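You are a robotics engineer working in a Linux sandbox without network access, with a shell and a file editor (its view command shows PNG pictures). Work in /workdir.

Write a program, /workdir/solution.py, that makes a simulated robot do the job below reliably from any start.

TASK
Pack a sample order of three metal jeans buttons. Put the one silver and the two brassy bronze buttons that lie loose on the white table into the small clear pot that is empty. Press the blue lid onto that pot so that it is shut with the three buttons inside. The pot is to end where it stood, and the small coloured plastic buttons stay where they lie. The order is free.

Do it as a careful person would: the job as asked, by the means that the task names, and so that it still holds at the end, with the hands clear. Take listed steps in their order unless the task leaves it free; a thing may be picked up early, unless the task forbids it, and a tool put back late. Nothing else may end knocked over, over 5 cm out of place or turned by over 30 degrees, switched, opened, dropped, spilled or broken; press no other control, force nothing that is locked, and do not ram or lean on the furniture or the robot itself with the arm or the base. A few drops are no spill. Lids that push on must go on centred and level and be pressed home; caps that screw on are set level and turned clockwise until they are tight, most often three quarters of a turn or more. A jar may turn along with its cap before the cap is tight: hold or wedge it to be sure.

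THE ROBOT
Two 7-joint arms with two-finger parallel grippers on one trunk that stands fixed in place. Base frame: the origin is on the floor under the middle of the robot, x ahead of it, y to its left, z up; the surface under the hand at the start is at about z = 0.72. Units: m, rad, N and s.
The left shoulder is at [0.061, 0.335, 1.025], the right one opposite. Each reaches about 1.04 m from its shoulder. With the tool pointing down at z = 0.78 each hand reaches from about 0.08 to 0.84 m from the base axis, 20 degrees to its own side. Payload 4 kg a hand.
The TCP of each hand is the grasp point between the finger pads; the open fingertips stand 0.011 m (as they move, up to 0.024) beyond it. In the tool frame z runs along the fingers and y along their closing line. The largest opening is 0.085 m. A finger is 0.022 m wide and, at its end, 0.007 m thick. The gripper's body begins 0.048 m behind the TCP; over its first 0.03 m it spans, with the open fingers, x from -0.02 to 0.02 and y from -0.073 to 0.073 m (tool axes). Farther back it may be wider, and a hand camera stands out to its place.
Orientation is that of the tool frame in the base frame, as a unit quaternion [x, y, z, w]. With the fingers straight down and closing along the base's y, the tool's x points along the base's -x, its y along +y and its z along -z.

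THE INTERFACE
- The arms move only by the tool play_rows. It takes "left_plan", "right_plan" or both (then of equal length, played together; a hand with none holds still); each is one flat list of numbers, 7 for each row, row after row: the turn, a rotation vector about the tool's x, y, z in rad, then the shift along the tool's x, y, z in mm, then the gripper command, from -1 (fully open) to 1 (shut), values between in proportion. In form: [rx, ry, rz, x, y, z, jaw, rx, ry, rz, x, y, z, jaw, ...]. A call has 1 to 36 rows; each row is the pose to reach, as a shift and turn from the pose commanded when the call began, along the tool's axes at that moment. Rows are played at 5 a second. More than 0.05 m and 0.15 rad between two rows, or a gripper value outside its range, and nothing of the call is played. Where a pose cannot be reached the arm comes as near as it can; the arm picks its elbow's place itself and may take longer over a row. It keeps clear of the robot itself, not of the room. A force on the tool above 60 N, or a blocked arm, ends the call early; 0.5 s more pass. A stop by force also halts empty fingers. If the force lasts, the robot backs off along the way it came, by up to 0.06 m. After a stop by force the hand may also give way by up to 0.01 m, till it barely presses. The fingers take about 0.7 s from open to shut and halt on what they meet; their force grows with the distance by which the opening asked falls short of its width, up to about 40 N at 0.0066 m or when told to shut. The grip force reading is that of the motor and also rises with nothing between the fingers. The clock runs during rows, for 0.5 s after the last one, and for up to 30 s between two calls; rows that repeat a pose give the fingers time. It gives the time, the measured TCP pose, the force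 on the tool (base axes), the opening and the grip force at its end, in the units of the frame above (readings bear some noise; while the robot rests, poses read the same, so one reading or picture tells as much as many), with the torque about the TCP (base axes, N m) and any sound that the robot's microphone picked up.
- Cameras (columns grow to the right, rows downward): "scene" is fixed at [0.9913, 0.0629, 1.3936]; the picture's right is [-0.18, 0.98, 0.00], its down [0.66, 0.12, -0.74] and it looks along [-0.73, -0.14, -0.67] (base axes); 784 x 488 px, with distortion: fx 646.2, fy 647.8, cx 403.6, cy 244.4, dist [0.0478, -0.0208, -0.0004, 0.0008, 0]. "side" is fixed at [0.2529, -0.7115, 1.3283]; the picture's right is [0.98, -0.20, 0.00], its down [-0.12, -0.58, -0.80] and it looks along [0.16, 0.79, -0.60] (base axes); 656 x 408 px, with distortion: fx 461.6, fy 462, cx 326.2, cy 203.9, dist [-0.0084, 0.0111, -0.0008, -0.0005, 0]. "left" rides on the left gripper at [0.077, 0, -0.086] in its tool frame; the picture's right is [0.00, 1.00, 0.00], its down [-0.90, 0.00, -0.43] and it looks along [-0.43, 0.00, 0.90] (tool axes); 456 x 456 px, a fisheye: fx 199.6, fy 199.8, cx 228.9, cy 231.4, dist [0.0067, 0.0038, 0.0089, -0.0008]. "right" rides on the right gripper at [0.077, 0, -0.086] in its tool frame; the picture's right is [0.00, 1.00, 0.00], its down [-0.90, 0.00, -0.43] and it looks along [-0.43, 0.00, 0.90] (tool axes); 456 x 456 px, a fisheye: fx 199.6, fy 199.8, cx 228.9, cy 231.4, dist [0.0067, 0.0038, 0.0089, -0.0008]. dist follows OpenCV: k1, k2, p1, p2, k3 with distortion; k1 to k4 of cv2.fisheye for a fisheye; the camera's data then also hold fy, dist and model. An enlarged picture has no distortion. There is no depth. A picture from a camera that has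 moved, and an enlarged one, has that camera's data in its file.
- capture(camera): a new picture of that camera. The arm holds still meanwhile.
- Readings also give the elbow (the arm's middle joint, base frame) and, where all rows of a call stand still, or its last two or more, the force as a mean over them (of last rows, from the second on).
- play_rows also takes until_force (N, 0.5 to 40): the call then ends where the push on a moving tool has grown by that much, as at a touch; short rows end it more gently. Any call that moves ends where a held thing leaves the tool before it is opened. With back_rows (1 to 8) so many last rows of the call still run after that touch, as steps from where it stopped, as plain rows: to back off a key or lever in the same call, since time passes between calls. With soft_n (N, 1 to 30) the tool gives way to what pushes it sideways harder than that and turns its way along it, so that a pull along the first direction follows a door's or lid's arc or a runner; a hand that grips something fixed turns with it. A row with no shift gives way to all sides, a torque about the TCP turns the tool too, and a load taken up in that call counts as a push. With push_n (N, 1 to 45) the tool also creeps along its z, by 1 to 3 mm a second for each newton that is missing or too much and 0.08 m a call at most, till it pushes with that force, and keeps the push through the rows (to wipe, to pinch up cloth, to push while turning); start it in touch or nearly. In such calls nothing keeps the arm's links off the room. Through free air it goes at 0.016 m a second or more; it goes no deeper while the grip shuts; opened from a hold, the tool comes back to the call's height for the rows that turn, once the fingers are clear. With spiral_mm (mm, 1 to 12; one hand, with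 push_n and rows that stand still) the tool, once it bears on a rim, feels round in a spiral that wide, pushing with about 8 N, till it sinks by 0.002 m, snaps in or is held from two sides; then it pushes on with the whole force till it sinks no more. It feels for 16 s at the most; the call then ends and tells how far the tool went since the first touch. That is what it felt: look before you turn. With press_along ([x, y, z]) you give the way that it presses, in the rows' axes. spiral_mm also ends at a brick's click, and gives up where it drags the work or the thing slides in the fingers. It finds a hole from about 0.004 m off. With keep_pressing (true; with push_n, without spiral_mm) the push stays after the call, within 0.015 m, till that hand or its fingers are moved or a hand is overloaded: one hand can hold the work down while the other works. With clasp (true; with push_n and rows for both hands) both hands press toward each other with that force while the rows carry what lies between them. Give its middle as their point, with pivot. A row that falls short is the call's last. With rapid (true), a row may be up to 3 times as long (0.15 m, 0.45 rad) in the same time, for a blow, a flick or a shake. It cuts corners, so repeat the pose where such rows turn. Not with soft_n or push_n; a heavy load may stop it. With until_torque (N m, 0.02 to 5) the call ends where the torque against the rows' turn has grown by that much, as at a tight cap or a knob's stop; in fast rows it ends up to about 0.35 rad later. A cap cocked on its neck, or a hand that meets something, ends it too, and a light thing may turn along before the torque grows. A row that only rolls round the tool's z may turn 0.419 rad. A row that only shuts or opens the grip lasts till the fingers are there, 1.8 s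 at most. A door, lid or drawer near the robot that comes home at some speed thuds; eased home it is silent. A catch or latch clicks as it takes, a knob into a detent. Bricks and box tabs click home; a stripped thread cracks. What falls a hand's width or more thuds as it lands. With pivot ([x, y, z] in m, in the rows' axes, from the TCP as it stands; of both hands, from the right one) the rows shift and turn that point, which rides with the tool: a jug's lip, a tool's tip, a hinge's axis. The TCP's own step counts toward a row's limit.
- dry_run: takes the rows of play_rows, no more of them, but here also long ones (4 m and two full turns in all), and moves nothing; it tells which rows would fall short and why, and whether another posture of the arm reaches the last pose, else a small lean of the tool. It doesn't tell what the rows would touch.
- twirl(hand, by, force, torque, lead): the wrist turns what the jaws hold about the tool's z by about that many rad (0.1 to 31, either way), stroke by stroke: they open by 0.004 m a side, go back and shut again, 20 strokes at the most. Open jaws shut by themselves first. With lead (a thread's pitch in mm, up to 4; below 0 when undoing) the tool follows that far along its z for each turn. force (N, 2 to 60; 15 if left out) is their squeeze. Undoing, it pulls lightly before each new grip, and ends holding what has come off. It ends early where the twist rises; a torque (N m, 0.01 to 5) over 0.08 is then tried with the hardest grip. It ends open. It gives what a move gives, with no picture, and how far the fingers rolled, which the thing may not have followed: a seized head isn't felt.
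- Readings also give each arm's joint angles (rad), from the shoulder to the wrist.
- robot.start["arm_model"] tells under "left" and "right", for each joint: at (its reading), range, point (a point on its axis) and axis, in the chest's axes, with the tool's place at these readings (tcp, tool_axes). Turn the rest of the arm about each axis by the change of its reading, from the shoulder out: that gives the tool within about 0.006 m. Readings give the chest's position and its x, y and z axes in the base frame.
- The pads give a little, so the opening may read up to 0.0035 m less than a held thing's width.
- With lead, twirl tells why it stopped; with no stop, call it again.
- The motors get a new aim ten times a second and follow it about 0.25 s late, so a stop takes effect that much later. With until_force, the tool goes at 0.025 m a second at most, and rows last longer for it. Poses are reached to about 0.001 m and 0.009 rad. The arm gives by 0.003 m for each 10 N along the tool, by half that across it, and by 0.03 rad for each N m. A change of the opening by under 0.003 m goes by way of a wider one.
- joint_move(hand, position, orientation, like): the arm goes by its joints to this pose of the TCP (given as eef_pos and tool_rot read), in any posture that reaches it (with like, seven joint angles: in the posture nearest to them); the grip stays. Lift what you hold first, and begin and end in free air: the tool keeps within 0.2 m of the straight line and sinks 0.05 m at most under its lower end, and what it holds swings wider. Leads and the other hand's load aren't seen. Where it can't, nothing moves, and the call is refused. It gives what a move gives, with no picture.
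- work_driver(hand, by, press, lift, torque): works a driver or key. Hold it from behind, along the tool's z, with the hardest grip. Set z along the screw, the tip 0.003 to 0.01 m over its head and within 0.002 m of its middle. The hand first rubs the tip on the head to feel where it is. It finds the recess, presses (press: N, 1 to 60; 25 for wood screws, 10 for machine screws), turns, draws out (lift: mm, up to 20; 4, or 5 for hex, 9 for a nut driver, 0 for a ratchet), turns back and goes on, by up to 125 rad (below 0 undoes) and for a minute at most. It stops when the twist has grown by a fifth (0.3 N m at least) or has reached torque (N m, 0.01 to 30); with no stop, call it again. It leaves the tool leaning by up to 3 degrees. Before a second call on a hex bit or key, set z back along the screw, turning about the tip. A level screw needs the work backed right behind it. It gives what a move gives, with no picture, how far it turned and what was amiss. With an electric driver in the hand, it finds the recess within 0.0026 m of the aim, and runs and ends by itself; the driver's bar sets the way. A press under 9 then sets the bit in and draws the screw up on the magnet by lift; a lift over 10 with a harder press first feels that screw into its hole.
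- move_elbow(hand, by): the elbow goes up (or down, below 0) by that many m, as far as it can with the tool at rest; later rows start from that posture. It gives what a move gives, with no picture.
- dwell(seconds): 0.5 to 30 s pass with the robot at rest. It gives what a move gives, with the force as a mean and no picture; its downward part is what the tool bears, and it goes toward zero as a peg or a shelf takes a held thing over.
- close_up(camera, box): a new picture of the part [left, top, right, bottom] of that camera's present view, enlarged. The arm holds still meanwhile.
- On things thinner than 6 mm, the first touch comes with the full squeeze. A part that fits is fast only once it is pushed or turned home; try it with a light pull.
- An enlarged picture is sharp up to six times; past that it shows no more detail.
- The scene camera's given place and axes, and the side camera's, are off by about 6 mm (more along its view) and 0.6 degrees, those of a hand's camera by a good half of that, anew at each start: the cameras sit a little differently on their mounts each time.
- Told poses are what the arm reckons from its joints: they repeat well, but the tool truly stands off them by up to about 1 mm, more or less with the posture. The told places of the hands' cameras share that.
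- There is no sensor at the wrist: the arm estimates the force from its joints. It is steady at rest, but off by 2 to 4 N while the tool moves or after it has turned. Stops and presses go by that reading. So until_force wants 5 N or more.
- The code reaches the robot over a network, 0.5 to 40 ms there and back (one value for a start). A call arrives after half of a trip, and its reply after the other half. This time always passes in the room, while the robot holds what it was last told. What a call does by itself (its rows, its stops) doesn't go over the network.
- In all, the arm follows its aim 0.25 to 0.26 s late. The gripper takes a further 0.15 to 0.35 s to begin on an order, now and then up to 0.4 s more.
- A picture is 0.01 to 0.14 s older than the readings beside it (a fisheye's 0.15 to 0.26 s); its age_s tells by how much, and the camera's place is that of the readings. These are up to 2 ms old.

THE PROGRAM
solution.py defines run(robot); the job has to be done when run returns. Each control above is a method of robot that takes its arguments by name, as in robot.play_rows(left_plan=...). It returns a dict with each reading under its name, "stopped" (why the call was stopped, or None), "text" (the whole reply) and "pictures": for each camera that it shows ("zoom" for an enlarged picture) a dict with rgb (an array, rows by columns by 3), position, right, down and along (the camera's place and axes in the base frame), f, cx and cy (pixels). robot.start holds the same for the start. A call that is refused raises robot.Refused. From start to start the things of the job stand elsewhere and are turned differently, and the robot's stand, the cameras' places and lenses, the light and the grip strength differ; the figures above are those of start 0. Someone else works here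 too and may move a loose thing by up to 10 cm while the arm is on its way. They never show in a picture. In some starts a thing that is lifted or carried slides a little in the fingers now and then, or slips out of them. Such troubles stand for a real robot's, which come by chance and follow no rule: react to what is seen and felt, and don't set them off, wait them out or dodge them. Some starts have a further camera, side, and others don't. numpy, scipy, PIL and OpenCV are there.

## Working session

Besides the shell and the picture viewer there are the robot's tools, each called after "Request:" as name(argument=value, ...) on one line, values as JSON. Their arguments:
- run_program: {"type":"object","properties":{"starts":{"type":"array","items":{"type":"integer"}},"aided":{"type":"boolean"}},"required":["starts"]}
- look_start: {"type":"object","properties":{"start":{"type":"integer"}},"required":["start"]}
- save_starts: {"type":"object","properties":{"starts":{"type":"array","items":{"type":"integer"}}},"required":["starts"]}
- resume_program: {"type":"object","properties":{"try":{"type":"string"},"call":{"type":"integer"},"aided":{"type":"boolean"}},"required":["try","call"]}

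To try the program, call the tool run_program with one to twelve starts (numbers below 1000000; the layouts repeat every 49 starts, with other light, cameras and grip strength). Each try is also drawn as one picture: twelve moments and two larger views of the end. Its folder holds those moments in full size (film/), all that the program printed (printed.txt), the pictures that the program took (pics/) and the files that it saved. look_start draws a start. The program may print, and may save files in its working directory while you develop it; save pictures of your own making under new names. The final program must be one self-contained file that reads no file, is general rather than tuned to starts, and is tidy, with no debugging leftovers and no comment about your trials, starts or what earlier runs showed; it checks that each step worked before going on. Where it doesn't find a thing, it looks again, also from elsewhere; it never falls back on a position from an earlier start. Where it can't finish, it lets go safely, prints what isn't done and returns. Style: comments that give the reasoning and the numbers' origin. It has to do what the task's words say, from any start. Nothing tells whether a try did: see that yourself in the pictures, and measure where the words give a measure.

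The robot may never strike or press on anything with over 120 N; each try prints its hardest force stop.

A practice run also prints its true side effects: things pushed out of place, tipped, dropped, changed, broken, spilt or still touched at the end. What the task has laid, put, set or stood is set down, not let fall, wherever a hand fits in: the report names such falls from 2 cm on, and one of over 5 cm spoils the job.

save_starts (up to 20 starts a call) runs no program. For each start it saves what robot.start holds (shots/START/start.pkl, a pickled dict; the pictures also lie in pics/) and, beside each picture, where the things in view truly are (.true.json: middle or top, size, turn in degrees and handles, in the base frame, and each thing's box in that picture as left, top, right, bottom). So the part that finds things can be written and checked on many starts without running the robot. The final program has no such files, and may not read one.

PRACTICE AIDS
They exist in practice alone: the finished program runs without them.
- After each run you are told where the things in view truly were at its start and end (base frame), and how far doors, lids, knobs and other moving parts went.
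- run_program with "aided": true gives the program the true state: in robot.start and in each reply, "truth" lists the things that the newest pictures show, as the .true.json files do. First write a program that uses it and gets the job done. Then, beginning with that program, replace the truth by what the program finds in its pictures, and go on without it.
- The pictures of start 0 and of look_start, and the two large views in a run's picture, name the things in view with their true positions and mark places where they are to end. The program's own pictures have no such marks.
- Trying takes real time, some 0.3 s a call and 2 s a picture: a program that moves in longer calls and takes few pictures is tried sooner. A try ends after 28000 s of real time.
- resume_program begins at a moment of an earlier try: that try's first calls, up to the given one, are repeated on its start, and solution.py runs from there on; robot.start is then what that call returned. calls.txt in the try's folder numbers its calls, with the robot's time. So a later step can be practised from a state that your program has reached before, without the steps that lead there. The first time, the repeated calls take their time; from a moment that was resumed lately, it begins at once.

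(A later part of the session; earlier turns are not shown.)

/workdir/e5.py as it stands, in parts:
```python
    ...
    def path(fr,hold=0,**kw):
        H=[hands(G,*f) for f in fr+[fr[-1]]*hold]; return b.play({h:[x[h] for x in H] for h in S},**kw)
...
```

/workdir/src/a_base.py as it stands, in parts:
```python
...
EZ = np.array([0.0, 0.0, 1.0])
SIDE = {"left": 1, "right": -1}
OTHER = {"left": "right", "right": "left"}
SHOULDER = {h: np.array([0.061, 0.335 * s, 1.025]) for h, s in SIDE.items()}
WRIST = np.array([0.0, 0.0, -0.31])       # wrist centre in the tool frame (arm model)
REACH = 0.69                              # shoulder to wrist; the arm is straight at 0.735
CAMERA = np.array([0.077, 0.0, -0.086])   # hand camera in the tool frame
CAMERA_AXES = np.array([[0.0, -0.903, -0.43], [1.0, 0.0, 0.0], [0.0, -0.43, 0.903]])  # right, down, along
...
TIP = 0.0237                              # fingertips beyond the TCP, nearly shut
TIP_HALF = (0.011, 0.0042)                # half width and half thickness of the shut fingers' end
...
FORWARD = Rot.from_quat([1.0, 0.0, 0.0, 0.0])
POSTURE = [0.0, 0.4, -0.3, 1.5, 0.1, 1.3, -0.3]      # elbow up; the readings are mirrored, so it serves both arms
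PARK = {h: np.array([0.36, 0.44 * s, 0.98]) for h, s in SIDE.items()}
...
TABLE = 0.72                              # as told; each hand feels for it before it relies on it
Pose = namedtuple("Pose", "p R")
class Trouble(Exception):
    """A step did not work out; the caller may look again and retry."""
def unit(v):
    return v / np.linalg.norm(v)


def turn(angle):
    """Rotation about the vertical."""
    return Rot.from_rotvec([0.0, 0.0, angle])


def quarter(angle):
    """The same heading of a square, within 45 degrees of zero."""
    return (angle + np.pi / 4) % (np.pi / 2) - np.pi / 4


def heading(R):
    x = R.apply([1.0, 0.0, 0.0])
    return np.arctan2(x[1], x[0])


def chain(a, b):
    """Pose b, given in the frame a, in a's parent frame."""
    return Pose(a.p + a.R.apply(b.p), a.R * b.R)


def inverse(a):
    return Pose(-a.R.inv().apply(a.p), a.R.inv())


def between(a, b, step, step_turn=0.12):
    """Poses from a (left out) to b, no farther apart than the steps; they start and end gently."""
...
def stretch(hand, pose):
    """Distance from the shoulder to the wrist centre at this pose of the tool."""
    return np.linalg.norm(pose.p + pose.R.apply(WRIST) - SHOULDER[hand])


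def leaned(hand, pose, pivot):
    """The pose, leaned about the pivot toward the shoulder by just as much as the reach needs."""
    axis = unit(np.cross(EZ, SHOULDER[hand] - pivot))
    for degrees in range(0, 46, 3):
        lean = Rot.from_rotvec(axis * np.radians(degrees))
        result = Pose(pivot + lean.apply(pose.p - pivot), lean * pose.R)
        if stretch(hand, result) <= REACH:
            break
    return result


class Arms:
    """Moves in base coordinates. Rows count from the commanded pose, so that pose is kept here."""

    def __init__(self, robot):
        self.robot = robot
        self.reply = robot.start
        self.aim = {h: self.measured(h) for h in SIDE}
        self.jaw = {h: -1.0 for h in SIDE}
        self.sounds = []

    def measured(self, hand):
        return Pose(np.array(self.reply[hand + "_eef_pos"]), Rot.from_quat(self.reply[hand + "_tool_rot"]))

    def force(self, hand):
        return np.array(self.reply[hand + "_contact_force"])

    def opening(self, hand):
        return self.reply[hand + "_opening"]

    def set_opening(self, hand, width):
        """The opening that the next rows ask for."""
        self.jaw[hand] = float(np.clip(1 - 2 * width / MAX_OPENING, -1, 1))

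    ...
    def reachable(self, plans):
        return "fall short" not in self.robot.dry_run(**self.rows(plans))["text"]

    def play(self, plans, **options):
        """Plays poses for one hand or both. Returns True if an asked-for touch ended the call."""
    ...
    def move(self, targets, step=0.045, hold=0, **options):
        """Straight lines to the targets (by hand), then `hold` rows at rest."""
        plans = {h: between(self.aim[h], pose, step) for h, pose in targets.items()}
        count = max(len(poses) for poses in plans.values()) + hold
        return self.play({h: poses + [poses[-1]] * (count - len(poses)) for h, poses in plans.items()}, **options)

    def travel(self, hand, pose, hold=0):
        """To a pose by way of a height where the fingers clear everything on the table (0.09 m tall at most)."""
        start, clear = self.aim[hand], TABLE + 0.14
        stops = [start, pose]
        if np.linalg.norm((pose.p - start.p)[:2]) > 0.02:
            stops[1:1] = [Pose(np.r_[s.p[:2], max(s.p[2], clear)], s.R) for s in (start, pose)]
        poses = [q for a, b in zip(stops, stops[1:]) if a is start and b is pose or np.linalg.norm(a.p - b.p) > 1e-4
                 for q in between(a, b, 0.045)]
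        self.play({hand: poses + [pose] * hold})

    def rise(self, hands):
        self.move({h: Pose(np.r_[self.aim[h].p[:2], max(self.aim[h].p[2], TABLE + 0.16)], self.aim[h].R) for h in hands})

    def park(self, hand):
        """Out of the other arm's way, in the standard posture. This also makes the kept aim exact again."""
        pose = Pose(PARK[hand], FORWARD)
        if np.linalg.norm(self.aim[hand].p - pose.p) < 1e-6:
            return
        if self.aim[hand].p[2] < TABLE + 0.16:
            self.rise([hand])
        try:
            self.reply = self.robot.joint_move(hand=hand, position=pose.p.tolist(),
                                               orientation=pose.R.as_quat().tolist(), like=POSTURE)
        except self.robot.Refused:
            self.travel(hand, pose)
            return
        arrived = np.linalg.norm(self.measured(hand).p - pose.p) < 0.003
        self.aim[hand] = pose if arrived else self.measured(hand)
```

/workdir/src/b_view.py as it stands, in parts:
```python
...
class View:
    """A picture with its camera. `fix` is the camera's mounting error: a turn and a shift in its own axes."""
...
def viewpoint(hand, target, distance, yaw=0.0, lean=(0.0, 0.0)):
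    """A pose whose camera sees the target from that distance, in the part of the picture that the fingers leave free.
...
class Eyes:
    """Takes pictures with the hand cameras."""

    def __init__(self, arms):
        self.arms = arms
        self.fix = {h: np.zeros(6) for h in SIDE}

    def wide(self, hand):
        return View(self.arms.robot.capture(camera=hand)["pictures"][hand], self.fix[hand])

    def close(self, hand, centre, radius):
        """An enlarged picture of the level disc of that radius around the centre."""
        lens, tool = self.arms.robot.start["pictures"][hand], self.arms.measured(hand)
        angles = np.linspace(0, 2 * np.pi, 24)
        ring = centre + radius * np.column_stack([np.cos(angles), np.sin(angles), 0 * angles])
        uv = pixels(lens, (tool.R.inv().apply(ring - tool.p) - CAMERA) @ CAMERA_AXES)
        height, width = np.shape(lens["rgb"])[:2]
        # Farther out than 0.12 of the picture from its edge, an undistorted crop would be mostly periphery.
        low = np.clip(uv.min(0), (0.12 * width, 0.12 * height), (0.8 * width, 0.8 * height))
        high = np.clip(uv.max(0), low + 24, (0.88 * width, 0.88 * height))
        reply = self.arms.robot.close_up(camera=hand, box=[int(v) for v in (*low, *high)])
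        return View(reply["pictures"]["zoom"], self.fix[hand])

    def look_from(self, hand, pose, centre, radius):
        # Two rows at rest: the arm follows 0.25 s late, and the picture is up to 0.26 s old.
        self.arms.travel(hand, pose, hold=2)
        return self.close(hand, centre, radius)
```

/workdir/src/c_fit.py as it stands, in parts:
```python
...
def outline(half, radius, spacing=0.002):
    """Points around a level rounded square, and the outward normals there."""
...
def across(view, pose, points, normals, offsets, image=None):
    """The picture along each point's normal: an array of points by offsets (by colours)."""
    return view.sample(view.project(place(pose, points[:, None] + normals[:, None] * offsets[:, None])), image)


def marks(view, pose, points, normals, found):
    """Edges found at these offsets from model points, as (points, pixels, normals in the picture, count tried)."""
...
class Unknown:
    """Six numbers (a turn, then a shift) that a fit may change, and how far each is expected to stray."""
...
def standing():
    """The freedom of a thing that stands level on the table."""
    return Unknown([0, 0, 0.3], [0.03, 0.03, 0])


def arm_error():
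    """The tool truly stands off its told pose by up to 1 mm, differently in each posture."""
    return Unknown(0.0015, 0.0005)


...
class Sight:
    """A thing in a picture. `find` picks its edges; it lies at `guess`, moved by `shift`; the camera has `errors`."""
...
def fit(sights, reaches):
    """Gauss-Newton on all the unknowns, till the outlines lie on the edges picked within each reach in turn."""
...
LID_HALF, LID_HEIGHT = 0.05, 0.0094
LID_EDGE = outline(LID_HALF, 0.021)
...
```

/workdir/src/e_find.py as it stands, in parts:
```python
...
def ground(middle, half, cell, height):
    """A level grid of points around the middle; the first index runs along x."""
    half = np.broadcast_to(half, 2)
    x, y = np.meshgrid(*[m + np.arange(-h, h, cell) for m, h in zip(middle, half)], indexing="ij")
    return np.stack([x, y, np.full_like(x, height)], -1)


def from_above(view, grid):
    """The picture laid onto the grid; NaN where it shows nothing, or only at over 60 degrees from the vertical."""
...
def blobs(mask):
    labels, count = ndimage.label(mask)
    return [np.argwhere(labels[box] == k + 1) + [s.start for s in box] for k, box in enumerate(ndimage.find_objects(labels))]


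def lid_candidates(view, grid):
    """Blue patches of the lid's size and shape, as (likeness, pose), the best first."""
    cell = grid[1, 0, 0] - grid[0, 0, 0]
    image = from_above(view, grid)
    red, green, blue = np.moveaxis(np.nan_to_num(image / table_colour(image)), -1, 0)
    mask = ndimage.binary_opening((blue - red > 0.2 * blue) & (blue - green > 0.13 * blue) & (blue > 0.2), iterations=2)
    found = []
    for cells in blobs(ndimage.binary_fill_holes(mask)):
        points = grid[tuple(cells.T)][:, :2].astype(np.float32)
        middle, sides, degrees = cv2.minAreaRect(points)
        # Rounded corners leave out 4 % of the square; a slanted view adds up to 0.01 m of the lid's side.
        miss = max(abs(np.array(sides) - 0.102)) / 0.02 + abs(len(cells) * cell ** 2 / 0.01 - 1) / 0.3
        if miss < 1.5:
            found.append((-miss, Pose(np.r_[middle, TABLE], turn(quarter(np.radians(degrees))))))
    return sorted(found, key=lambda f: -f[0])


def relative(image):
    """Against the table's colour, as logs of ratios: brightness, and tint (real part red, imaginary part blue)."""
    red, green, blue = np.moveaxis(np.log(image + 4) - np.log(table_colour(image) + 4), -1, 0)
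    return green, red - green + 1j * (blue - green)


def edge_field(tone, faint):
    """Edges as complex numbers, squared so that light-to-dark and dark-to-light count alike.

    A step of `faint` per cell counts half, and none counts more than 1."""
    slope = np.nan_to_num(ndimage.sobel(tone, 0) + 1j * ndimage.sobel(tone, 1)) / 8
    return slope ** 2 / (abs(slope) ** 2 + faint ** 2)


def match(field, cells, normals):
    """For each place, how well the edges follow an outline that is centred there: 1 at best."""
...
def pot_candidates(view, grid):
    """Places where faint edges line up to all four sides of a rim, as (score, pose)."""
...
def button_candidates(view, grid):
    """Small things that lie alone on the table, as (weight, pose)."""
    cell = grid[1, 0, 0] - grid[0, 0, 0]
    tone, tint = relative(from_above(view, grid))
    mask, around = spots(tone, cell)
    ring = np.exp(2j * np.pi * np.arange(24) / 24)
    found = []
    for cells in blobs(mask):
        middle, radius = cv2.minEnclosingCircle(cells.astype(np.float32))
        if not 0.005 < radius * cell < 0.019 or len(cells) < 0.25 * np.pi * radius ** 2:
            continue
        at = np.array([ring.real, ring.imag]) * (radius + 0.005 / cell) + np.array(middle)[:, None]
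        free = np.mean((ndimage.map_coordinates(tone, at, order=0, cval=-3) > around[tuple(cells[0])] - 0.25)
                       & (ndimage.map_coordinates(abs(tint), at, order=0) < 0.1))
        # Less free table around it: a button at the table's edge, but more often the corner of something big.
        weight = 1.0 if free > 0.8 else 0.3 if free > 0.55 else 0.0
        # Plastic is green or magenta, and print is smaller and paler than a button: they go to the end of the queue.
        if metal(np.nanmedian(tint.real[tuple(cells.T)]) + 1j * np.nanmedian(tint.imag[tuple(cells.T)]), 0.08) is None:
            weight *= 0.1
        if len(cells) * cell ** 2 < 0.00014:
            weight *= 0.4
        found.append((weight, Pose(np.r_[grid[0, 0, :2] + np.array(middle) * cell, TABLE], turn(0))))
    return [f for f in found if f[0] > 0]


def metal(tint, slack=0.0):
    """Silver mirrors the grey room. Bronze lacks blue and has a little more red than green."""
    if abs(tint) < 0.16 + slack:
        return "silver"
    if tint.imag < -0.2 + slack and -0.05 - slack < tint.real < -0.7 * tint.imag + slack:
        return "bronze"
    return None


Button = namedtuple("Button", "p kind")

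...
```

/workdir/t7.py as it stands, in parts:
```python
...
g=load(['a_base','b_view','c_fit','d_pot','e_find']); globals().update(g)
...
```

```bash
cd /workdir; python - <<'E'
s=open('src/a_base.py').read()
s=s.replace('''REACH = 0.69                              # shoulder to wrist; the arm is straight at 0.735
''','''REACH = (0.25, 0.695)                     # shoulder to wrist; the elbow's stops are at 0.235 and 0.735
''')
a=s.index('def leaned'); b=s.index('class Arms')
s=s[:a]+'''def leaned(hand, pose, pivot):
    """The pose, leaned about the pivot toward the shoulder or away from it by just as much as the reach needs."""
    axis = unit(np.cross(EZ, SHOULDER[hand] - pivot)) * (1 if stretch(hand, pose) > REACH[0] else -1)
    for degrees in range(46):
        lean = Rot.from_rotvec(axis * np.radians(degrees))
        result = Pose(pivot + lean.apply(pose.p - pivot), lean * pose.R)
        if REACH[0] <= stretch(hand, result) <= REACH[1]:
            break
    return result


def upright(hand, tips, yaw):
    """The fingertips at this point and the camera on the side of that heading, as upright as the reach allows."""
    return leaned(hand, Pose(tips + TIP * EZ, turn(yaw) * FORWARD), tips)


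def slant(R):
    """The angle between a frame's z and the vertical."""
    return np.arccos(min(1.0, abs(R.apply(EZ)[2])))


def bearing(hand, point):
    """The heading from the shoulder to a point. A hand that faces this way leans about its closing line."""
    return np.arctan2(*(point - SHOULDER[hand])[1::-1])


def raised(pose, by):
    return Pose(pose.p + by * EZ, pose.R)


'''+s[b:]
a=s.index('    def travel'); b=s.index('    def rise')
s=s[:a]+'''    def path(self, hand, stops, step=0.045, hold=0, **options):
        """Straight lines through the stops."""
        poses = [q for a, b in zip([self.aim[hand], *stops], stops) for q in between(a, b, step)]
        return self.play({hand: poses + poses[-1:] * hold}, **options)

    def travel(self, hand, pose, hold=0):
        """To a pose by way of a height where the fingers clear everything on the table (0.09 m tall at most)."""
        start = self.aim[hand]
        if np.linalg.norm((pose.p - start.p)[:2]) < 0.02 and (start.R.inv() * pose.R).magnitude() < 0.3:
            self.path(hand, [pose], hold=hold)
            return
        up, over = (raised(p, max(0.0, TABLE + 0.14 - p.p[2])) for p in (start, pose))
        if self.reachable({hand: [up, *between(up, over, 0.15, 0.6)]}):
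            self.path(hand, [up, over, pose], hold=hold)
        else:                               # the straight line passes too near the shoulder
            self.rise([hand])
            self.swing(hand, raised(over, 0.04))
            self.path(hand, [pose], hold=hold)

    def grip(self, hand, width):
        self.set_opening(hand, width)
        self.play({hand: [self.aim[hand]] * 3})

    def take_stock(self, hand):
        """At rest in free air: counts the next moves from the measured pose, which cancels what the arm falls short by."""
        self.aim[hand] = Pose(self.measured(hand).p, self.aim[hand].R)

    def feel(self, hand, pose, beyond, force=6.0):
        """Down to a pose where the fingers should touch, and at most that far beyond it.

        Returns how far above the pose they touched, or None. Rows of 1 mm keep the overshoot to 3 N."""
        touched = (self.path(hand, [raised(pose, 0.003)], step=0.006, until_force=force + 2)
                   or self.path(hand, [raised(pose, -beyond)], step=0.001, until_force=force))
        return self.measured(hand).p[2] - pose.p[2] if touched else None

'''+s[b:]
a=s.index('    def park')
s=s[:a]+'''    def swing(self, hand, pose):
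        """By the joints, into the standard posture. This also makes the kept aim exact again."""
        try:
            self.reply = self.robot.joint_move(hand=hand, position=pose.p.tolist(),
                                               orientation=pose.R.as_quat().tolist(), like=POSTURE)
        except self.robot.Refused:
            self.path(hand, [pose])
            return
        arrived = np.linalg.norm(self.measured(hand).p - pose.p) < 0.003
        self.aim[hand] = pose if arrived else self.measured(hand)
        if not arrived:
            raise Trouble(self.reply["stopped"] or "the arm did not arrive")

    def park(self, hand):
        """Out of the other arm's way."""
        if np.linalg.norm(self.aim[hand].p - PARK[hand]) > 1e-6:
            if self.aim[hand].p[2] < TABLE + 0.16:
                self.rise([hand])
            self.swing(hand, Pose(PARK[hand], FORWARD))
'''
open('src/a_base.py','w').write(s)

s=open('src/b_view.py').read()
a=s.index('    def wide'); b=s.index('    def close')
s=s[:a]+'''    def view(self, hand, picture):
        # Placed by the tool's reading, so that what the camera finds and where the fingers go err alike.
        tool = self.arms.measured(hand)
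        return View({**picture, "position": tool.p + tool.R.apply(CAMERA)}, self.fix[hand])

    def wide(self, hand):
        return self.view(hand, self.arms.robot.capture(camera=hand)["pictures"][hand])

    def fixed(self):
        """New pictures from the cameras in the room."""
        names = [name for name in self.arms.robot.start["pictures"] if name not in SIDE]
        return [View(self.arms.robot.capture(camera=name)["pictures"][name]) for name in names]

'''+s[b:]
s=s.replace('return View(reply["pictures"]["zoom"], self.fix[hand])','return self.view(hand, reply["pictures"]["zoom"])')
s=s.replace('"""Takes pictures with the hand cameras."""','"""Takes pictures."""')
open('src/b_view.py','w').write(s)

s=open('src/e_find.py').read()
a=s.index('Button = namedtuple')
s=s[:a]+'''Button = namedtuple("Button", "p kind across")      # across: the heading of its full width if it lies on its side


def buttons_in(view, middle, half):
    """The jeans buttons that a close view shows around a place, the nearest first."""
    cell = 0.0004
    grid = ground(middle[:2], half + 0.012, cell, TABLE + 0.002)        # the height of a cap's edge
    tone, tint = relative(from_above(view, grid))
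    field = ndimage.gaussian_filter(edge_field(ndimage.gaussian_filter(np.nan_to_num(tone), 0.7), 0.03), 0.5)
    ring = np.exp(2j * np.pi * np.arange(120) / 120)
    radii = np.arange(0.006, 0.0112, 0.0004)
    scores = np.array([match(field, np.rint(np.column_stack([ring.real, ring.imag]) * r / cell).astype(int), ring)
                       for r in radii])
    best = scores.max(0)
    dark = ndimage.binary_fill_holes(spots(tone, cell)[0])
    found = []
    for i, j in np.argwhere((best == ndimage.maximum_filter(best, int(0.016 / cell))) & (best > 0.7)):
        distance, radius = np.linalg.norm(grid - grid[i, j], axis=-1), radii[np.argmax(scores[:, i, j])]
        kind = metal(middle_tint(tint[distance < 0.006]))
        dark &= distance > radius + 0.002
        # The plastic buttons are 13 and 14 mm across, the loose bronze ones 17, the silver one 20.
        if kind and 0.0076 < radius < (0.0094 if kind == "bronze" else 0.0112):
            found.append(Button(np.r_[grid[i, j, :2], TABLE], kind, None))
    # One that fell may lie on its side: as wide as ever one way, 11 mm or more the other.
    for cells in blobs(ndimage.binary_opening(dark, iterations=4)):
        centre, sides, degrees = cv2.minAreaRect(grid[tuple(cells.T)][:, :2].astype(np.float32))
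        kind = metal(middle_tint(tint[tuple(cells.T)]))
        whole = cells.min() > 2 and cells.max() < len(grid) - 3
        if kind and whole and 0.015 < max(sides) < 0.026 and min(sides) > 0.009 and np.nanstd(tone[tuple(cells.T)]) > 0.12:
            found.append(Button(np.r_[centre, TABLE], kind, np.radians(degrees + (90 if sides[1] > sides[0] else 0))))
    return sorted([b for b in found if abs(b.p - middle)[:2].max() < half], key=lambda b: np.linalg.norm(b.p - middle))


def floor_is_bare(view, pot):
    """Whether nothing dark or coloured, of half a small button's size or more, lies in the pot."""
    cell = 0.001
    grid = ground(pot.p[:2], 0.06, cell, TABLE + 0.004)
    tone, tint = relative(from_above(view, grid))
    inside = abs(pot.R.inv().apply(grid.reshape(-1, 3) - pot.p)[:, :2]).max(1).reshape(tone.shape) < 0.034
    odd = ndimage.binary_opening((spots(tone, cell)[0] | (abs(tint) > 0.3)) & inside, iterations=2)
    return odd.sum() * cell ** 2 < 0.00007


def vote(candidates, radius):
    """Merges the (weight, pose) candidates of several views; the best supported come first."""
    groups = []
    for weight, pose in sorted(candidates, key=lambda c: -c[0]):
        group = next((g for g in groups if np.linalg.norm(g[1].p - pose.p) < radius), None)
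        if group:
            group[0] += weight
        else:
            groups.append([weight, pose])
    return sorted(groups, key=lambda g: -g[0])
'''
s=s.replace('metal(np.nanmedian(tint.real[tuple(cells.T)]) + 1j * np.nanmedian(tint.imag[tuple(cells.T)]), 0.08)','metal(middle_tint(tint[tuple(cells.T)]), 0.08)')
s=s.replace('def metal(','''def middle_tint(tints):
    return np.median(tints.real) + 1j * np.median(tints.imag)


def metal(''')
s=s.replace('found.append((-miss, Pose','found.append((1.6 - miss, Pose')
open('src/e_find.py','w').write(s)
E
cat > src/d_pot.py <<'E'


# ---------------------------------------------------------------- the pot
POT_HALF, POT_CORNER, RIM_WIDTH = 0.047, 0.018, 0.0026
RIM = TABLE + 0.045
POT_FLOOR = TABLE + 0.002
POT_EDGE = outline(0.045, 0.0165)           # the middle of the rim's flat top; a pot's pose is that of its rim


def rim_edges(view, pose, reach):
    """The middle of the rim's flat top: a band, mostly lighter and warmer than the clear wall beside it."""
    points, normals = POT_EDGE
    step = 0.0001
    count, half = int(reach / step), round(RIM_WIDTH / 2 / step)
    offsets = np.arange(-count - half, count + half + 1) * step
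    red, green, blue = np.moveaxis(np.log(across(view, pose, points, normals, offsets) + 8), -1, 0)
    tone = green + 1.5 * (red - green)
    slope = ndimage.gaussian_filter(tone, (0.7, 3), order=(0, 1), mode=("wrap", "nearest")) / step
    slope = np.tanh(slope / 60)             # 6 % in a millimetre: a dark thing's edge counts no more than the rim's
    rise, fall = slope[:, :-2 * half], -slope[:, 2 * half:]
    # Against a brightly lit table the band is the darker one; that counts half.
    score = ndimage.gaussian_filter1d(np.maximum(rise, -rise / 2) + np.maximum(fall, -fall / 2), 2, 0, mode="wrap")
    k = np.argmax(np.nan_to_num(score), 1)
    under_lid = ndimage.binary_dilation((blue - red > 0.5).any(1), iterations=2)
    good = (score[np.arange(len(k)), k] > 0.15) & (k > 0) & (k < 2 * count) & ~under_lid
    return marks(view, pose, points, normals, np.where(good, (k - count) * step, np.nan))


def clearance(pot, points):
    """The least distance of the points from the pot, taken as a solid block."""
    local = pot.R.inv().apply(points - pot.p)
    beside = np.linalg.norm(np.maximum(abs(local[:, :2]) - (POT_HALF - POT_CORNER), 0), axis=1) - POT_CORNER
    return np.maximum(beside, local[:, 2]).min()


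def hand_points(pose, opening=0.0):
    """Points on the outside of the fingers and of their linkage, whose knuckles begin 0.046 m behind the tips."""
    shape = [(0.011, 0.004, 0.0), (0.011, 0.012, 0.012), (0.014, 0.013, 0.036), (0.02, 0.026, 0.046),
             (0.02, 0.031, 0.049), (0.02, 0.047, 0.068), (0.02, 0.064, 0.09)]      # half width, half span, height
    return place(pose, np.array([(a * x, b * (y + opening / 2), TIP - back)
                                 for x, y, back in shape for a in (-1, 0, 1) for b in (-1, 1)]))
E
cat > src/f_clasp.py <<'E'


# ---------------------------------------------------------------- holding the lid
# The lid is wider than a hand opens, so the two shut hands hold it between them.
SQUEEZE = -0.004            # each hand aims this far into the lid's side; the arms' give turns that into 7 N
LOOSE = 0.008               # the gap to the lid's side as the hands come and go
STATIONS = (0.115, 0.04)    # the lid this far short of the pot: the cameras see all of the rim, then its far part
SEAT = RIM - 0.005          # the foot of a lid that lies on the pot, not yet pressed


def side_grip(side, tilt, lean):
    """A hand's pose in the lid's frame: tilted outward, so that the two hands clear each other, and leaned to the robot.

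    The end of the shut fingers meets the lid's side along one edge, centred, and stays 0.8 mm above the lid's foot."""
    outward, ahead = np.array([0.0, side, 0.0]), np.array([1.0, 0.0, 0.0])
    up, x = np.cos(lean) * EZ - np.sin(lean) * ahead, np.cos(lean) * ahead + np.sin(lean) * EZ
    z, inward = -np.sin(tilt) * outward - np.cos(tilt) * up, -np.cos(tilt) * outward + np.sin(tilt) * up
    lowest = 0.0008 + 2 * TIP_HALF[1] * np.sin(tilt) * np.cos(lean)
    length = min(2 * TIP_HALF[0], (0.009 - lowest) / max(np.sin(lean), 1e-3))
    contact = outward * LID_HALF + EZ * (lowest + length / 2 * np.sin(lean))
    return Pose(contact - x * (length / 2 - TIP_HALF[0]) - inward * TIP_HALF[1] - z * TIP,
                Rot.from_matrix(np.column_stack([x, np.cross(z, x), z])))


def short_of(target, distance, height):
    """A level pose of the lid on its way to the target."""
    return Pose(np.r_[(target.p - target.R.apply([distance, 0.0, 0.0]))[:2], height], target.R)


def plan_clasps(lid, pot):
    """Ways to take the lid to the pot, as (grips, target), the easiest first."""
    plans = []
    for k in range(-1, 2):
        yaw = quarter(heading(pot.R)) + k * np.pi / 2
        if abs(yaw) > np.radians(68):       # turned farther, one hand gets in front of the other
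            continue
        target = Pose(np.r_[pot.p[:2], SEAT], turn(yaw))
        frames = [lid, short_of(target, STATIONS[0], RIM), target]
        total, grips = np.degrees(yaw) ** 2 / 8, {}
        for hand, side in SIDE.items():
            options = []
            for tilt, lean in itertools.product(range(10, 41, 5), range(0, 41, 5)):
                grip = side_grip(side, np.radians(tilt), np.radians(lean))
                spans = [stretch(hand, chain(frame, grip)) for frame in frames]
                beyond = max(0.0, max(spans) - REACH[1], REACH[0] - min(spans))
                options.append(((tilt - 25) ** 2 + (lean - 20) ** 2 / 2 + (beyond * 1000) ** 2, grip))
            cost, grips[hand] = min(options, key=lambda o: o[0])
            total += cost
        plans.append((total, grips, target))
    return [plan[1:] for plan in sorted(plans, key=lambda plan: plan[0])]


class Clasp:
    """Both hands at the lid's sides. `frame` is where they mean the lid to be; pictures tell where it is."""

    def __init__(self, arms, grips, frame):
        self.arms, self.grips, self.frame, self.gap = arms, grips, frame, LOOSE

    def hands(self, frame, gap):
        return {h: chain(frame, Pose(g.p + [0.0, SIDE[h] * gap, 0.0], g.R)) for h, g in self.grips.items()}

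    def points(self, frame):
        return np.concatenate([hand_points(pose) for pose in self.hands(frame, LOOSE).values()])

    def set_gap(self, gap):
        self.arms.move(self.hands(self.frame, gap), step=0.002, hold=1)
        self.gap = gap

    def carry(self, *frames, step=0.02):
        """Both hands as one, through these poses of the lid."""
        way = [f for a, b in zip([self.frame, *frames], frames) for f in between(a, b, step, 0.06)] + [frames[-1]] * 2
        self.arms.play({h: [self.hands(f, self.gap)[h] for f in way] for h in SIDE})
        self.frame = frames[-1]

    def steer(self, seen, *wanted, step=0.02):
        """Takes the lid from the pose where it was seen through the wanted ones."""
        offset = chain(inverse(seen), self.frame)
        self.carry(*[chain(pose, offset) for pose in wanted], step=step)

    def lag(self):
        """How far the fingertips are, on average, from where they were sent."""
        tip = Pose(TIP * EZ, Rot.identity())
        return np.mean([chain(self.arms.measured(h), tip).p - chain(self.arms.aim[h], tip).p for h in SIDE], 0)
E
cat > src/g_job.py <<'E'


# ---------------------------------------------------------------- the job
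ORDER = ["silver", "bronze", "bronze"]
WORKSPACE = ((0.55, -0.12), (0.4, 0.55))    # middle and half sizes of the table that the arms can reach
SURVEY = {"left": [(0.64, 0.05), (0.36, 0.08)], "right": [(0.64, -0.25), (0.36, -0.17), (0.36, -0.42)]}
# Headings and leans from which a hand's camera looks at the lid to find how it sits on its mount.
CALIBRATION = [(80, (0.0, 0.0)), (0, (0.35, 0.0)), (0, (0.0, 0.25)), (-80, (-0.3, 0.0)), (-140, (0.0, 0.0)), (-20, (0.0, -0.4))]
OPEN = 0.036                                # fingers around a button: 8 mm to spare on each side


def handier(*points):
    """The hand that works at all these points with the least lean, else the nearer one."""
    return min(SIDE, key=lambda h: sum(slant(upright(h, p, 0.0).R) + 0.01 * np.linalg.norm(p - SHOULDER[h]) for p in points))


def nearest(candidates, point, within):
    """The pose of the best (weight, pose) candidate that lies near the point, or None."""
    return next((pose for _, pose in candidates if np.linalg.norm((pose.p - point)[:2]) < within), None)


class Job:
    def __init__(self, robot):
        self.robot = robot
        self.arms = Arms(robot)
        self.eyes = Eyes(self.arms)
        self.views, self.surveys = [View(p) for p in robot.start["pictures"].values()], 0
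        self.lid = self.pot = None
        self.calibrated, self.packed, self.places = set(), [], []
        self.shut = False

    def missing(self):
        wanted = list(ORDER)
        for button in self.packed:
            if button.kind in wanted:
                wanted.remove(button.kind)
        return wanted

    def use(self, hand):
        self.arms.park(OTHER[hand])
        return hand

    # ------------------------------------------------------------ finding things
    def survey(self):
        """New pictures of the whole table, each time from other places."""
        shift = np.array([(0.0, 0.0), (0.07, -0.12), (0.02, 0.11)][self.surveys % 3])
        self.surveys += 1
        views = []
        for hand in SIDE:
            self.use(hand)
            for spot in SURVEY[hand]:
                eye = np.r_[spot + shift, TABLE + 0.286]
                self.arms.travel(hand, leaned(hand, Pose(eye - FORWARD.apply(CAMERA), FORWARD), eye), hold=2)
                views.append(self.eyes.wide(hand))
            self.arms.park(hand)
        self.views = views + self.eyes.fixed()
        grid = ground(*WORKSPACE, 0.0015, TABLE + 0.003)
        self.places = [pose.p for weight, pose in vote([c for v in views for c in button_candidates(v, grid)], 0.012)
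                       if weight >= 0.6]

    def search(self, finder, height):
        grid = ground(*WORKSPACE, 0.002, height)
        return [pose for _, pose in vote([c for view in self.views for c in finder(view, grid)], 0.03)]

    def measure_lid(self, hand, near):
        """The lid, if it lies flat on the table within 0.14 m of that place; else None."""
        self.arms.travel(self.use(hand), viewpoint(hand, near, 0.22), hold=2)
        guess = nearest(lid_candidates(self.eyes.wide(hand), ground(near[:2], 0.22, 0.002, TABLE + 0.005)), near, 0.14)
        if guess is None:
            return None
        view = self.eyes.look_from(hand, viewpoint(hand, guess.p, 0.22), guess.p, 0.085)
        sight = Sight(view, lid_edges, guess, standing(), [Unknown(0, 0.0005 if hand in self.calibrated else 0.004)])
        fit([sight], [0.01, 0.004, 0.002])
        return sight.pose if sight.support > 0.8 else None

    def find_lid(self, hand):
        """Looks where it was, then where the pictures of the table show it, then in new pictures."""
        self.lid = self.lid and self.measure_lid(hand, self.lid.p)
        for renew in (False, True, True):
            if self.lid is None and renew:
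                self.survey()
            for guess in [] if self.lid else self.search(lid_candidates, TABLE + 0.005)[:2]:
                self.lid = self.lid or self.measure_lid(hand, guess.p)
        if self.lid is None:
            raise Trouble("the lid is not to be seen lying on the table")

    def calibrate(self, hand):
        """The camera's mounting error (some 4 mm) is what makes the lid look the same from all sides."""
        self.find_lid(hand)
        shift, mount, sights = standing(), Unknown(0.006, 0.0035), []
        for degrees, lean in CALIBRATION:
            pose = viewpoint(hand, self.lid.p, 0.22, np.radians(degrees) * SIDE[hand], lean)
            view = self.eyes.look_from(hand, pose, self.lid.p, 0.085)
            sights.append(Sight(view, lid_edges, self.lid, shift, [mount, arm_error()]))
        fit(sights, [0.012, 0.005, 0.002, 0.002])
        log("calibrate", hand, np.degrees(mount.x[:3]), mount.x[3:] * 1000, [s.support for s in sights], sights[0].pose.p)
        if min(s.support for s in sights) < 0.7:
            raise Trouble("the lid did not lie still while the camera was checked on it")
        self.eyes.fix[hand] = self.eyes.fix[hand] + mount.x
        self.lid = sights[0].pose
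        self.calibrated.add(hand)

    def sight_pot(self, hand, guess):
        """The rim from where the hand is now, if it is within a few millimetres of the guess; else None."""
        view = self.eyes.close(hand, guess.p, 0.08)
        sight = Sight(view, rim_edges, guess, standing(), [Unknown(0, 0.0005)])
        fit([sight], [0.006, 0.003, 0.0015])
        log("pot", hand, sight.pose.p, np.degrees(heading(sight.pose.R)), sight.support)
        return sight if sight.support > 0.7 else None

    def spot_pot(self, hand, near, within):
        """The rim from where the hand is now: at its last pose, else wherever a wide picture shows it nearby."""
        sight = self.sight_pot(hand, near)
        if sight is None:
            guess = nearest(pot_candidates(self.eyes.wide(hand), ground(near.p[:2], within + 0.07, 0.0015, RIM)), near.p, within)
            sight = guess and self.sight_pot(hand, guess)
        return sight

    def measure_pot(self, near, within):
        """From above, with one hand and then the other: a camera may be too dazzled by the table to show the rim."""
        first = handier(near.p)
        for hand in (first, OTHER[first]):
            self.arms.travel(self.use(hand), viewpoint(hand, near.p, 0.19, bearing(hand, near.p) / 2), hold=2)
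            sight = self.spot_pot(hand, near, within)
            if sight and np.linalg.norm(sight.pose.p - near.p) > 0.02:
                self.arms.travel(hand, viewpoint(hand, sight.pose.p, 0.19, bearing(hand, near.p) / 2), hold=2)
                sight = self.sight_pot(hand, sight.pose)
            if sight:
                return sight
        return None

    def find_pot(self):
        self.survey()
        for guess in self.search(pot_candidates, RIM)[:4]:
            sight = self.measure_pot(guess, 0.13)
            if sight and floor_is_bare(sight.view, sight.pose):
                self.pot = sight.pose
                return
            if sight:                       # what lies in another pot is not loose
                self.places = [p for p in self.places if np.linalg.norm((p - sight.pose.p)[:2]) > 0.06]
        raise Trouble("no empty pot is to be seen")

    def inspect_pot(self):
        """Where the pot is now (somebody may have moved it by 0.1 m), and what lies in it."""
        sight = self.measure_pot(self.pot, 0.13)
        if sight is None:
            raise Trouble("the pot is not to be seen")
        self.pot = sight.pose
        self.packed = [b for b in buttons_in(sight.view, self.pot.p, 0.045) if clearance(self.pot, b.p[None]) < -0.005]
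        log("packed", self.packed)

    # ------------------------------------------------------------ the buttons
    def grasp_heading(self, hand, button):
        """Square to the table's near edge, since a button may lie right on it, unless the lean or the pot forbids it."""
        natural = bearing(hand, button.p)
        if button.across is not None:
            return natural + quarter((button.across + np.pi / 2 - natural) / 2) * 2

        def cost(yaw):
            pose = upright(hand, button.p, yaw)
            uneven = abs(pose.R.apply([0.0, 1.0, 0.0])[2])      # one finger would meet the table before the other
            return abs(yaw) + 50 * uneven + 500 * max(0.0, 0.008 - clearance(self.pot, hand_points(pose, OPEN)))

        return min([natural, *np.radians(np.arange(-90, 91, 15))], key=cost)

    def find_button(self, hand, place):
        """A missing button at that place or, if somebody moved it, up to 0.13 m from it; else None."""
        for _ in range(2):
            self.arms.set_opening(hand, OPEN)
            view = self.eyes.look_from(hand, upright(hand, place + 0.09 * EZ, bearing(hand, place) / 2), place, 0.05)
            seen = [b for b in buttons_in(view, place, 0.025) if clearance(self.pot, b.p[None]) > 0]
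            log("button", hand, place, seen)
            if seen:
                return next((b for b in seen if b.kind in self.missing()), None)
            found = button_candidates(self.eyes.wide(hand), ground(place[:2], 0.16, 0.0015, TABLE + 0.003))
            known = [*self.places, place]
            guess = nearest([c for c in found if c[0] == 1 and min(np.linalg.norm(c[1].p - p) for p in known) > 0.015
                             and clearance(self.pot, c[1].p[None]) > 0], place, 0.13)
            if guess is None:
                return None
            place = guess.p
        return None

    def pick(self, hand, button):
        arms, yaw = self.arms, self.grasp_heading(hand, button)
        hover = raised(upright(hand, button.p, yaw), 0.03)
        arms.path(hand, [raised(hover, 0.06), hover], hold=2)
        seen = buttons_in(self.eyes.close(hand, button.p, 0.035), button.p, 0.012)
        log("hover", seen)
        if not seen:
            raise Trouble("the button is no longer under the hand")
        arms.take_stock(hand)
        pose = upright(hand, seen[0].p, yaw)
        # The cap's edge is only 2 mm high, so a leaning finger takes it near its lower corner.
        rise = pose.R.apply([1.0, 0.0, 0.0])
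        pose = Pose(pose.p + rise * [1, 1, 0] * np.clip(0.04 * rise[2], -0.006, 0.006) + TIP_HALF[0] * abs(rise[2]) * EZ, pose.R)
        # At this opening the fingers are 1.2 mm shorter than they will be on the button.
        height = arms.feel(hand, raised(pose, -0.0012), 0.004)
        log("touch", height, arms.force(hand), np.degrees(slant(pose.R)))
        if height is None or height > 0.003:
            raise Trouble("the fingers did not come down on the table")
        arms.path(hand, [raised(arms.aim[hand], 0.0016)])
        arms.grip(hand, 0.0)
        width = arms.opening(hand)
        log("grip", width, arms.measured(hand).p - pose.p, arms.force(hand))
        arms.path(hand, [raised(pose, 0.016)], step=0.008)
        log("lifted", arms.opening(hand))
        if not 0.005 < arms.opening(hand) < 0.023:
            raise Trouble("the fingers missed the button")

    def free_spot(self, yaw):
        """A place on the pot's floor, on its middle line: there the knuckles fit inside the rim."""
        spots = [np.r_[self.pot.p[:2], POT_FLOOR] + turn(yaw).apply([d, 0.0, 0.0]) for d in np.linspace(0.021, -0.021, 15)]
        return max(spots, key=lambda s: min([np.linalg.norm((s - b.p)[:2]) for b in self.packed], default=0.0))

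    def deliver(self, hand):
        """Carries the button low, so that it takes no harm if it slips, and sets it down in the pot."""
        arms = self.arms
        for _ in range(3):
            natural = bearing(hand, self.pot.p)
            yaw = natural + quarter(heading(self.pot.R) - natural)
            # Here the camera is right over the pot and the fingers are beside it, just above the rim.
            station = upright(hand, short_of(Pose(self.pot.p, turn(yaw)), CAMERA[0], RIM + 0.004).p, yaw)
            start, stops = arms.aim[hand], []
            # Within 0.19 m the hand keeps above the rim, in case somebody has moved the pot this way.
            way = [p for p in between(start, station, 0.01) if np.linalg.norm((p.p - self.pot.p)[:2]) > 0.19]
            corner = way[-1] if way else start
            stops = [Pose(np.r_[corner.p[:2], z], corner.R) for z in (start.p[2], station.p[2])]
            arms.path(hand, [*stops, station], step=0.03, hold=2)
            sight = self.spot_pot(hand, self.pot, 0.13)
            if sight is None:
                raise Trouble("the pot is not where it was")
            shifted, self.pot = np.linalg.norm(sight.pose.p - self.pot.p), sight.pose
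            if shifted < 0.01:
                break
        log("station", arms.opening(hand))
        if arms.opening(hand) < 0.005:
            raise Trouble("the button slipped out")
        arms.take_stock(hand)
        down = upright(hand, self.free_spot(yaw), yaw)
        # A leaning hand stops higher, by as much as its outer knuckle (0.045 m out) is lower.
        down = raised(down, 0.002 + 0.045 * np.sin(slant(down.R)))
        over = Pose(down.p + down.R.apply(EZ) * (station.p[2] - down.p[2]) / down.R.apply(EZ)[2], down.R)
        arms.path(hand, [over], step=0.02)
        arms.path(hand, [down], step=0.006, until_force=7)
        log("down", arms.measured(hand).p - down.p, arms.opening(hand))
        if arms.measured(hand).p[2] > down.p[2] + 0.012:
            raise Trouble("the hand did not get into the pot")
        arms.grip(hand, arms.opening(hand) + 0.008)
        arms.path(hand, [over, raised(over, 0.02)], step=0.02)

    def pack_button(self):
        if not self.places:
            self.survey()
            self.inspect_pot()
        while self.places and self.missing():
            place = self.places.pop(0)
            if clearance(self.pot, place[None]) < 0:
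                continue
            hand = self.use(handier(place, np.r_[self.pot.p[:2], POT_FLOOR]))
            button = self.find_button(hand, place)
            if button:
                self.places.insert(0, button.p)         # after a mishap, the search begins here
                self.pick(hand, button)
                self.deliver(hand)
                self.places.pop(0)
                self.inspect_pot()
                return
        if self.missing():
            raise Trouble("no further loose button is to be seen")

    # ------------------------------------------------------------ the lid
    def make_room(self, clasp):
        """Slides the lid toward the robot under one fingertip, till the hands fit at its sides."""
        shifts = [np.array([-d, 0.0, 0.0]) for d in np.arange(0.04, 0.2, 0.01)]
        shift = next((s for s in shifts if clearance(self.pot, clasp.points(Pose(self.lid.p + s, self.lid.R))) > 0.02), shifts[-1])
        hand = self.use(handier(self.lid.p, self.lid.p + shift))
        top = upright(hand, self.lid.p + LID_HEIGHT * EZ, np.pi / 2 * -SIDE[hand] * 0)
        self.arms.set_opening(hand, 0.0)
        self.arms.travel(hand, raised(top, 0.02))
        if self.arms.feel(hand, top, 0.003) is None:
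            raise Trouble("the lid was not under the finger")
        pressed = raised(self.arms.aim[hand], -0.0015)
        self.arms.path(hand, [pressed, Pose(pressed.p + shift, pressed.R), Pose(pressed.p + shift + 0.03 * EZ, pressed.R)], step=0.012)
        self.lid = Pose(self.lid.p + shift, self.lid.R)

    def sight_lid(self, guess, errors):
        """Sights of the lid in both hands' cameras; it may be tilted."""
        shift = Unknown(0.1, 0.01)
        return [Sight(self.eyes.close(h, guess.p, 0.075), lid_edges, guess, shift, errors[h]) for h in SIDE]

    def see_lid(self, guess, errors, others=()):
        sights = self.sight_lid(guess, errors)
        fit([*others, *sights], [0.01, 0.004, 0.002, 0.0015])
        log("lid", sights[0].pose.p - guess.p, np.degrees((guess.R.inv() * sights[0].pose.R).as_rotvec()), [s.support for s in [*others, *sights]])
        # The fingers hide three tenths of the outline.
        if min(s.support for s in sights) < 0.4:
            raise Trouble("the lid is not between the hands")
        return sights[0].pose

    def take_lid(self):
        """Returns the clasp that holds the lid a little above the table, and where the lid is to go."""
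        arms = self.arms
        for _ in range(3):
            self.find_lid(handier(self.lid.p))
            self.lid = Pose(self.lid.p, turn(quarter(heading(self.lid.R))))
            plans = plan_clasps(self.lid, self.pot)
            clasp = Clasp(arms, plans[0][0], self.lid)
            log("room", clearance(self.pot, clasp.points(self.lid)))
            if clearance(self.pot, clasp.points(self.lid)) > 0.006:
                break
            self.make_room(clasp)
        else:
            raise Trouble("there is no room for the hands at the lid")
        for hand in SIDE:
            arms.set_opening(hand, 0.0)
            arms.park(hand)
        for grips, target in plans:
            clasp = Clasp(arms, grips, raised(self.lid, 0.05))
            way = [clasp.hands(f, LOOSE) for f in (clasp.frame, self.lid, clasp.frame, short_of(target, STATIONS[0], RIM), target)]
            if arms.reachable({h: [hands[h] for hands in way] for h in SIDE}):
                break
            log("unreachable", np.degrees(heading(target.R)))
        arms.move(clasp.hands(raised(self.lid, 0.12), 0.05))
        arms.move(clasp.hands(clasp.frame, LOOSE), step=0.03, hold=2)
        errors = {h: [Unknown(0.002, 0.001)] for h in SIDE}
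        seen = self.see_lid(self.lid, errors)
        self.lid = Pose(np.r_[seen.p[:2], TABLE], turn(heading(seen.R)))
        clasp.carry(raised(self.lid, 0.01), self.lid, step=0.01)
        clasp.set_gap(SQUEEZE)
        clasp.carry(raised(self.lid, 0.02), step=0.008)
        return clasp, target

    def lay_lid(self, clasp, target):
        """Brings the lid over the pot by sight and lowers it; true if it went down level over the rim."""
        station = short_of(target, STATIONS[0], TABLE + 0.03)
        way = between(clasp.frame, station, 0.01)
        if min(clearance(self.pot, np.concatenate([clasp.points(f), place(f, LID_EDGE[0])])) for f in way) > 0.01:
            clasp.carry(station)
        else:
            clasp.carry(*[Pose(np.r_[f.p[:2], RIM + 0.01], f.R) for f in (clasp.frame, station)])
        mounts, shift = {h: Unknown(0.003, 0.001) for h in SIDE}, standing()
        pot, rims, guess = Pose(self.pot.p, target.R), [], clasp.frame
        for k, distance in enumerate(STATIONS):
            errors = {h: [mounts[h], Unknown(0.0005, 0.0003)] for h in SIDE}
            rims += [Sight(self.eyes.close(h, pot.p, 0.075), rim_edges, pot, shift, errors[h]) for h in SIDE]
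            fit(rims, [0.005, 0.003])
            seen = self.see_lid(guess, errors, rims)
            target = rims[0].pose
            log("pot", target.p, np.degrees(heading(target.R)), clasp.lag())
            if max(s.support for s in rims[-2:]) < (0.6, 0.2)[k]:
                raise Trouble("the pot is not where it was")
            lag = clasp.lag()
            guess = short_of(target, STATIONS[1] if k == 0 else 0.0, RIM + 0.004)
            clasp.steer(seen, short_of(target, distance, RIM + 0.004), guess, step=0.012)
        log("lag", clasp.lag() - lag)
        seat = short_of(target, 0.0, SEAT + 0.0005)
        clasp.steer(guess, seat, step=0.0015)
        log("lag", clasp.lag() - lag, [self.arms.force(h) for h in SIDE])
        seen = self.see_lid(seat, errors)
        self.pot = target
        return slant(seen.R) < np.radians(2) and seen.p[2] < SEAT + 0.002

    def press_lid(self):
        arms = self.arms
        hand = self.use(handier(self.pot.p))
        top = upright(hand, np.r_[self.pot.p[:2], SEAT + LID_HEIGHT], bearing(hand, self.pot.p))
        arms.travel(hand, raised(top, 0.02), hold=1)
        before = arms.feel(hand, top, 0.004)
        heard = len(arms.sounds)
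        arms.path(hand, [raised(top, -0.016)], step=0.001, until_force=25)
        log("press", before, arms.measured(hand).p - top.p, arms.force(hand), arms.sounds[heard:])
        arms.path(hand, [raised(top, 0.01)], step=0.004, hold=1)
        after = arms.feel(hand, top, 0.005)
        log("after", after)
        arms.path(hand, [raised(top, 0.03)], step=0.01)
        self.shut = any("snap" in s for s in arms.sounds[heard:])

    def close_pot(self):
        clasp, target = self.take_lid()
        ok = self.lay_lid(clasp, target)
        log("seated", ok)
        clasp.set_gap(LOOSE)
        clasp.carry(raised(clasp.frame, 0.06))
        self.arms.move(clasp.hands(raised(clasp.frame, 0.06), 0.05))
        if not ok:
            raise Trouble("the lid did not seat")
        self.press_lid()

    # ------------------------------------------------------------ all together
    def next_step(self):
        for hand in SIDE:
            if hand not in self.calibrated:
                return self.calibrate(hand)
        if self.pot is None:
            return self.find_pot()
        return self.pack_button() if self.missing() else self.close_pot()


def run(robot):
    job = Job(robot)
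    for hand in SIDE:
        job.arms.park(hand)
    try:
        while not job.shut:
            job.next_step()
    except Trouble as trouble:
        log("TROUBLE", trouble)
    for hand in SIDE:
        job.arms.park(hand)
E
cat > src/z_log.py <<'E'


def log(*a):
    np.set_printoptions(precision=4, suppress=True, linewidth=250)
    f = lambda x: round(float(x), 4) if isinstance(x, (float, np.floating)) else [f(y) for y in x] if isinstance(x, (list, tuple)) else x
    print(*[str(f(x)).replace("array", "") for x in a])
E
cat > build.sh <<'E'
cd /workdir; cat src/a_base.py src/b_view.py src/c_fit.py src/d_pot.py src/e_find.py src/f_clasp.py src/g_job.py src/z_log.py "$@" > solution.py; python -c "import solution"
E
sh build.sh; python t7.py 2>&1 | tail -3 | cut -c1-200
```

```text
    P=[button_candidates(v,G(TABLE+0.003,0.0015)) for v in V]; A=np.array([p for q in P for p in q])
                                                                 ~~~~~~~~^^^^^^^^^^^^^^^^^^^^^^^^^^^
ValueError: setting an array element with a sequence. The requested array has an inhomogeneous shape after 2 dimensions. The detected shape was (43, 2) + inhomogeneous part.
```

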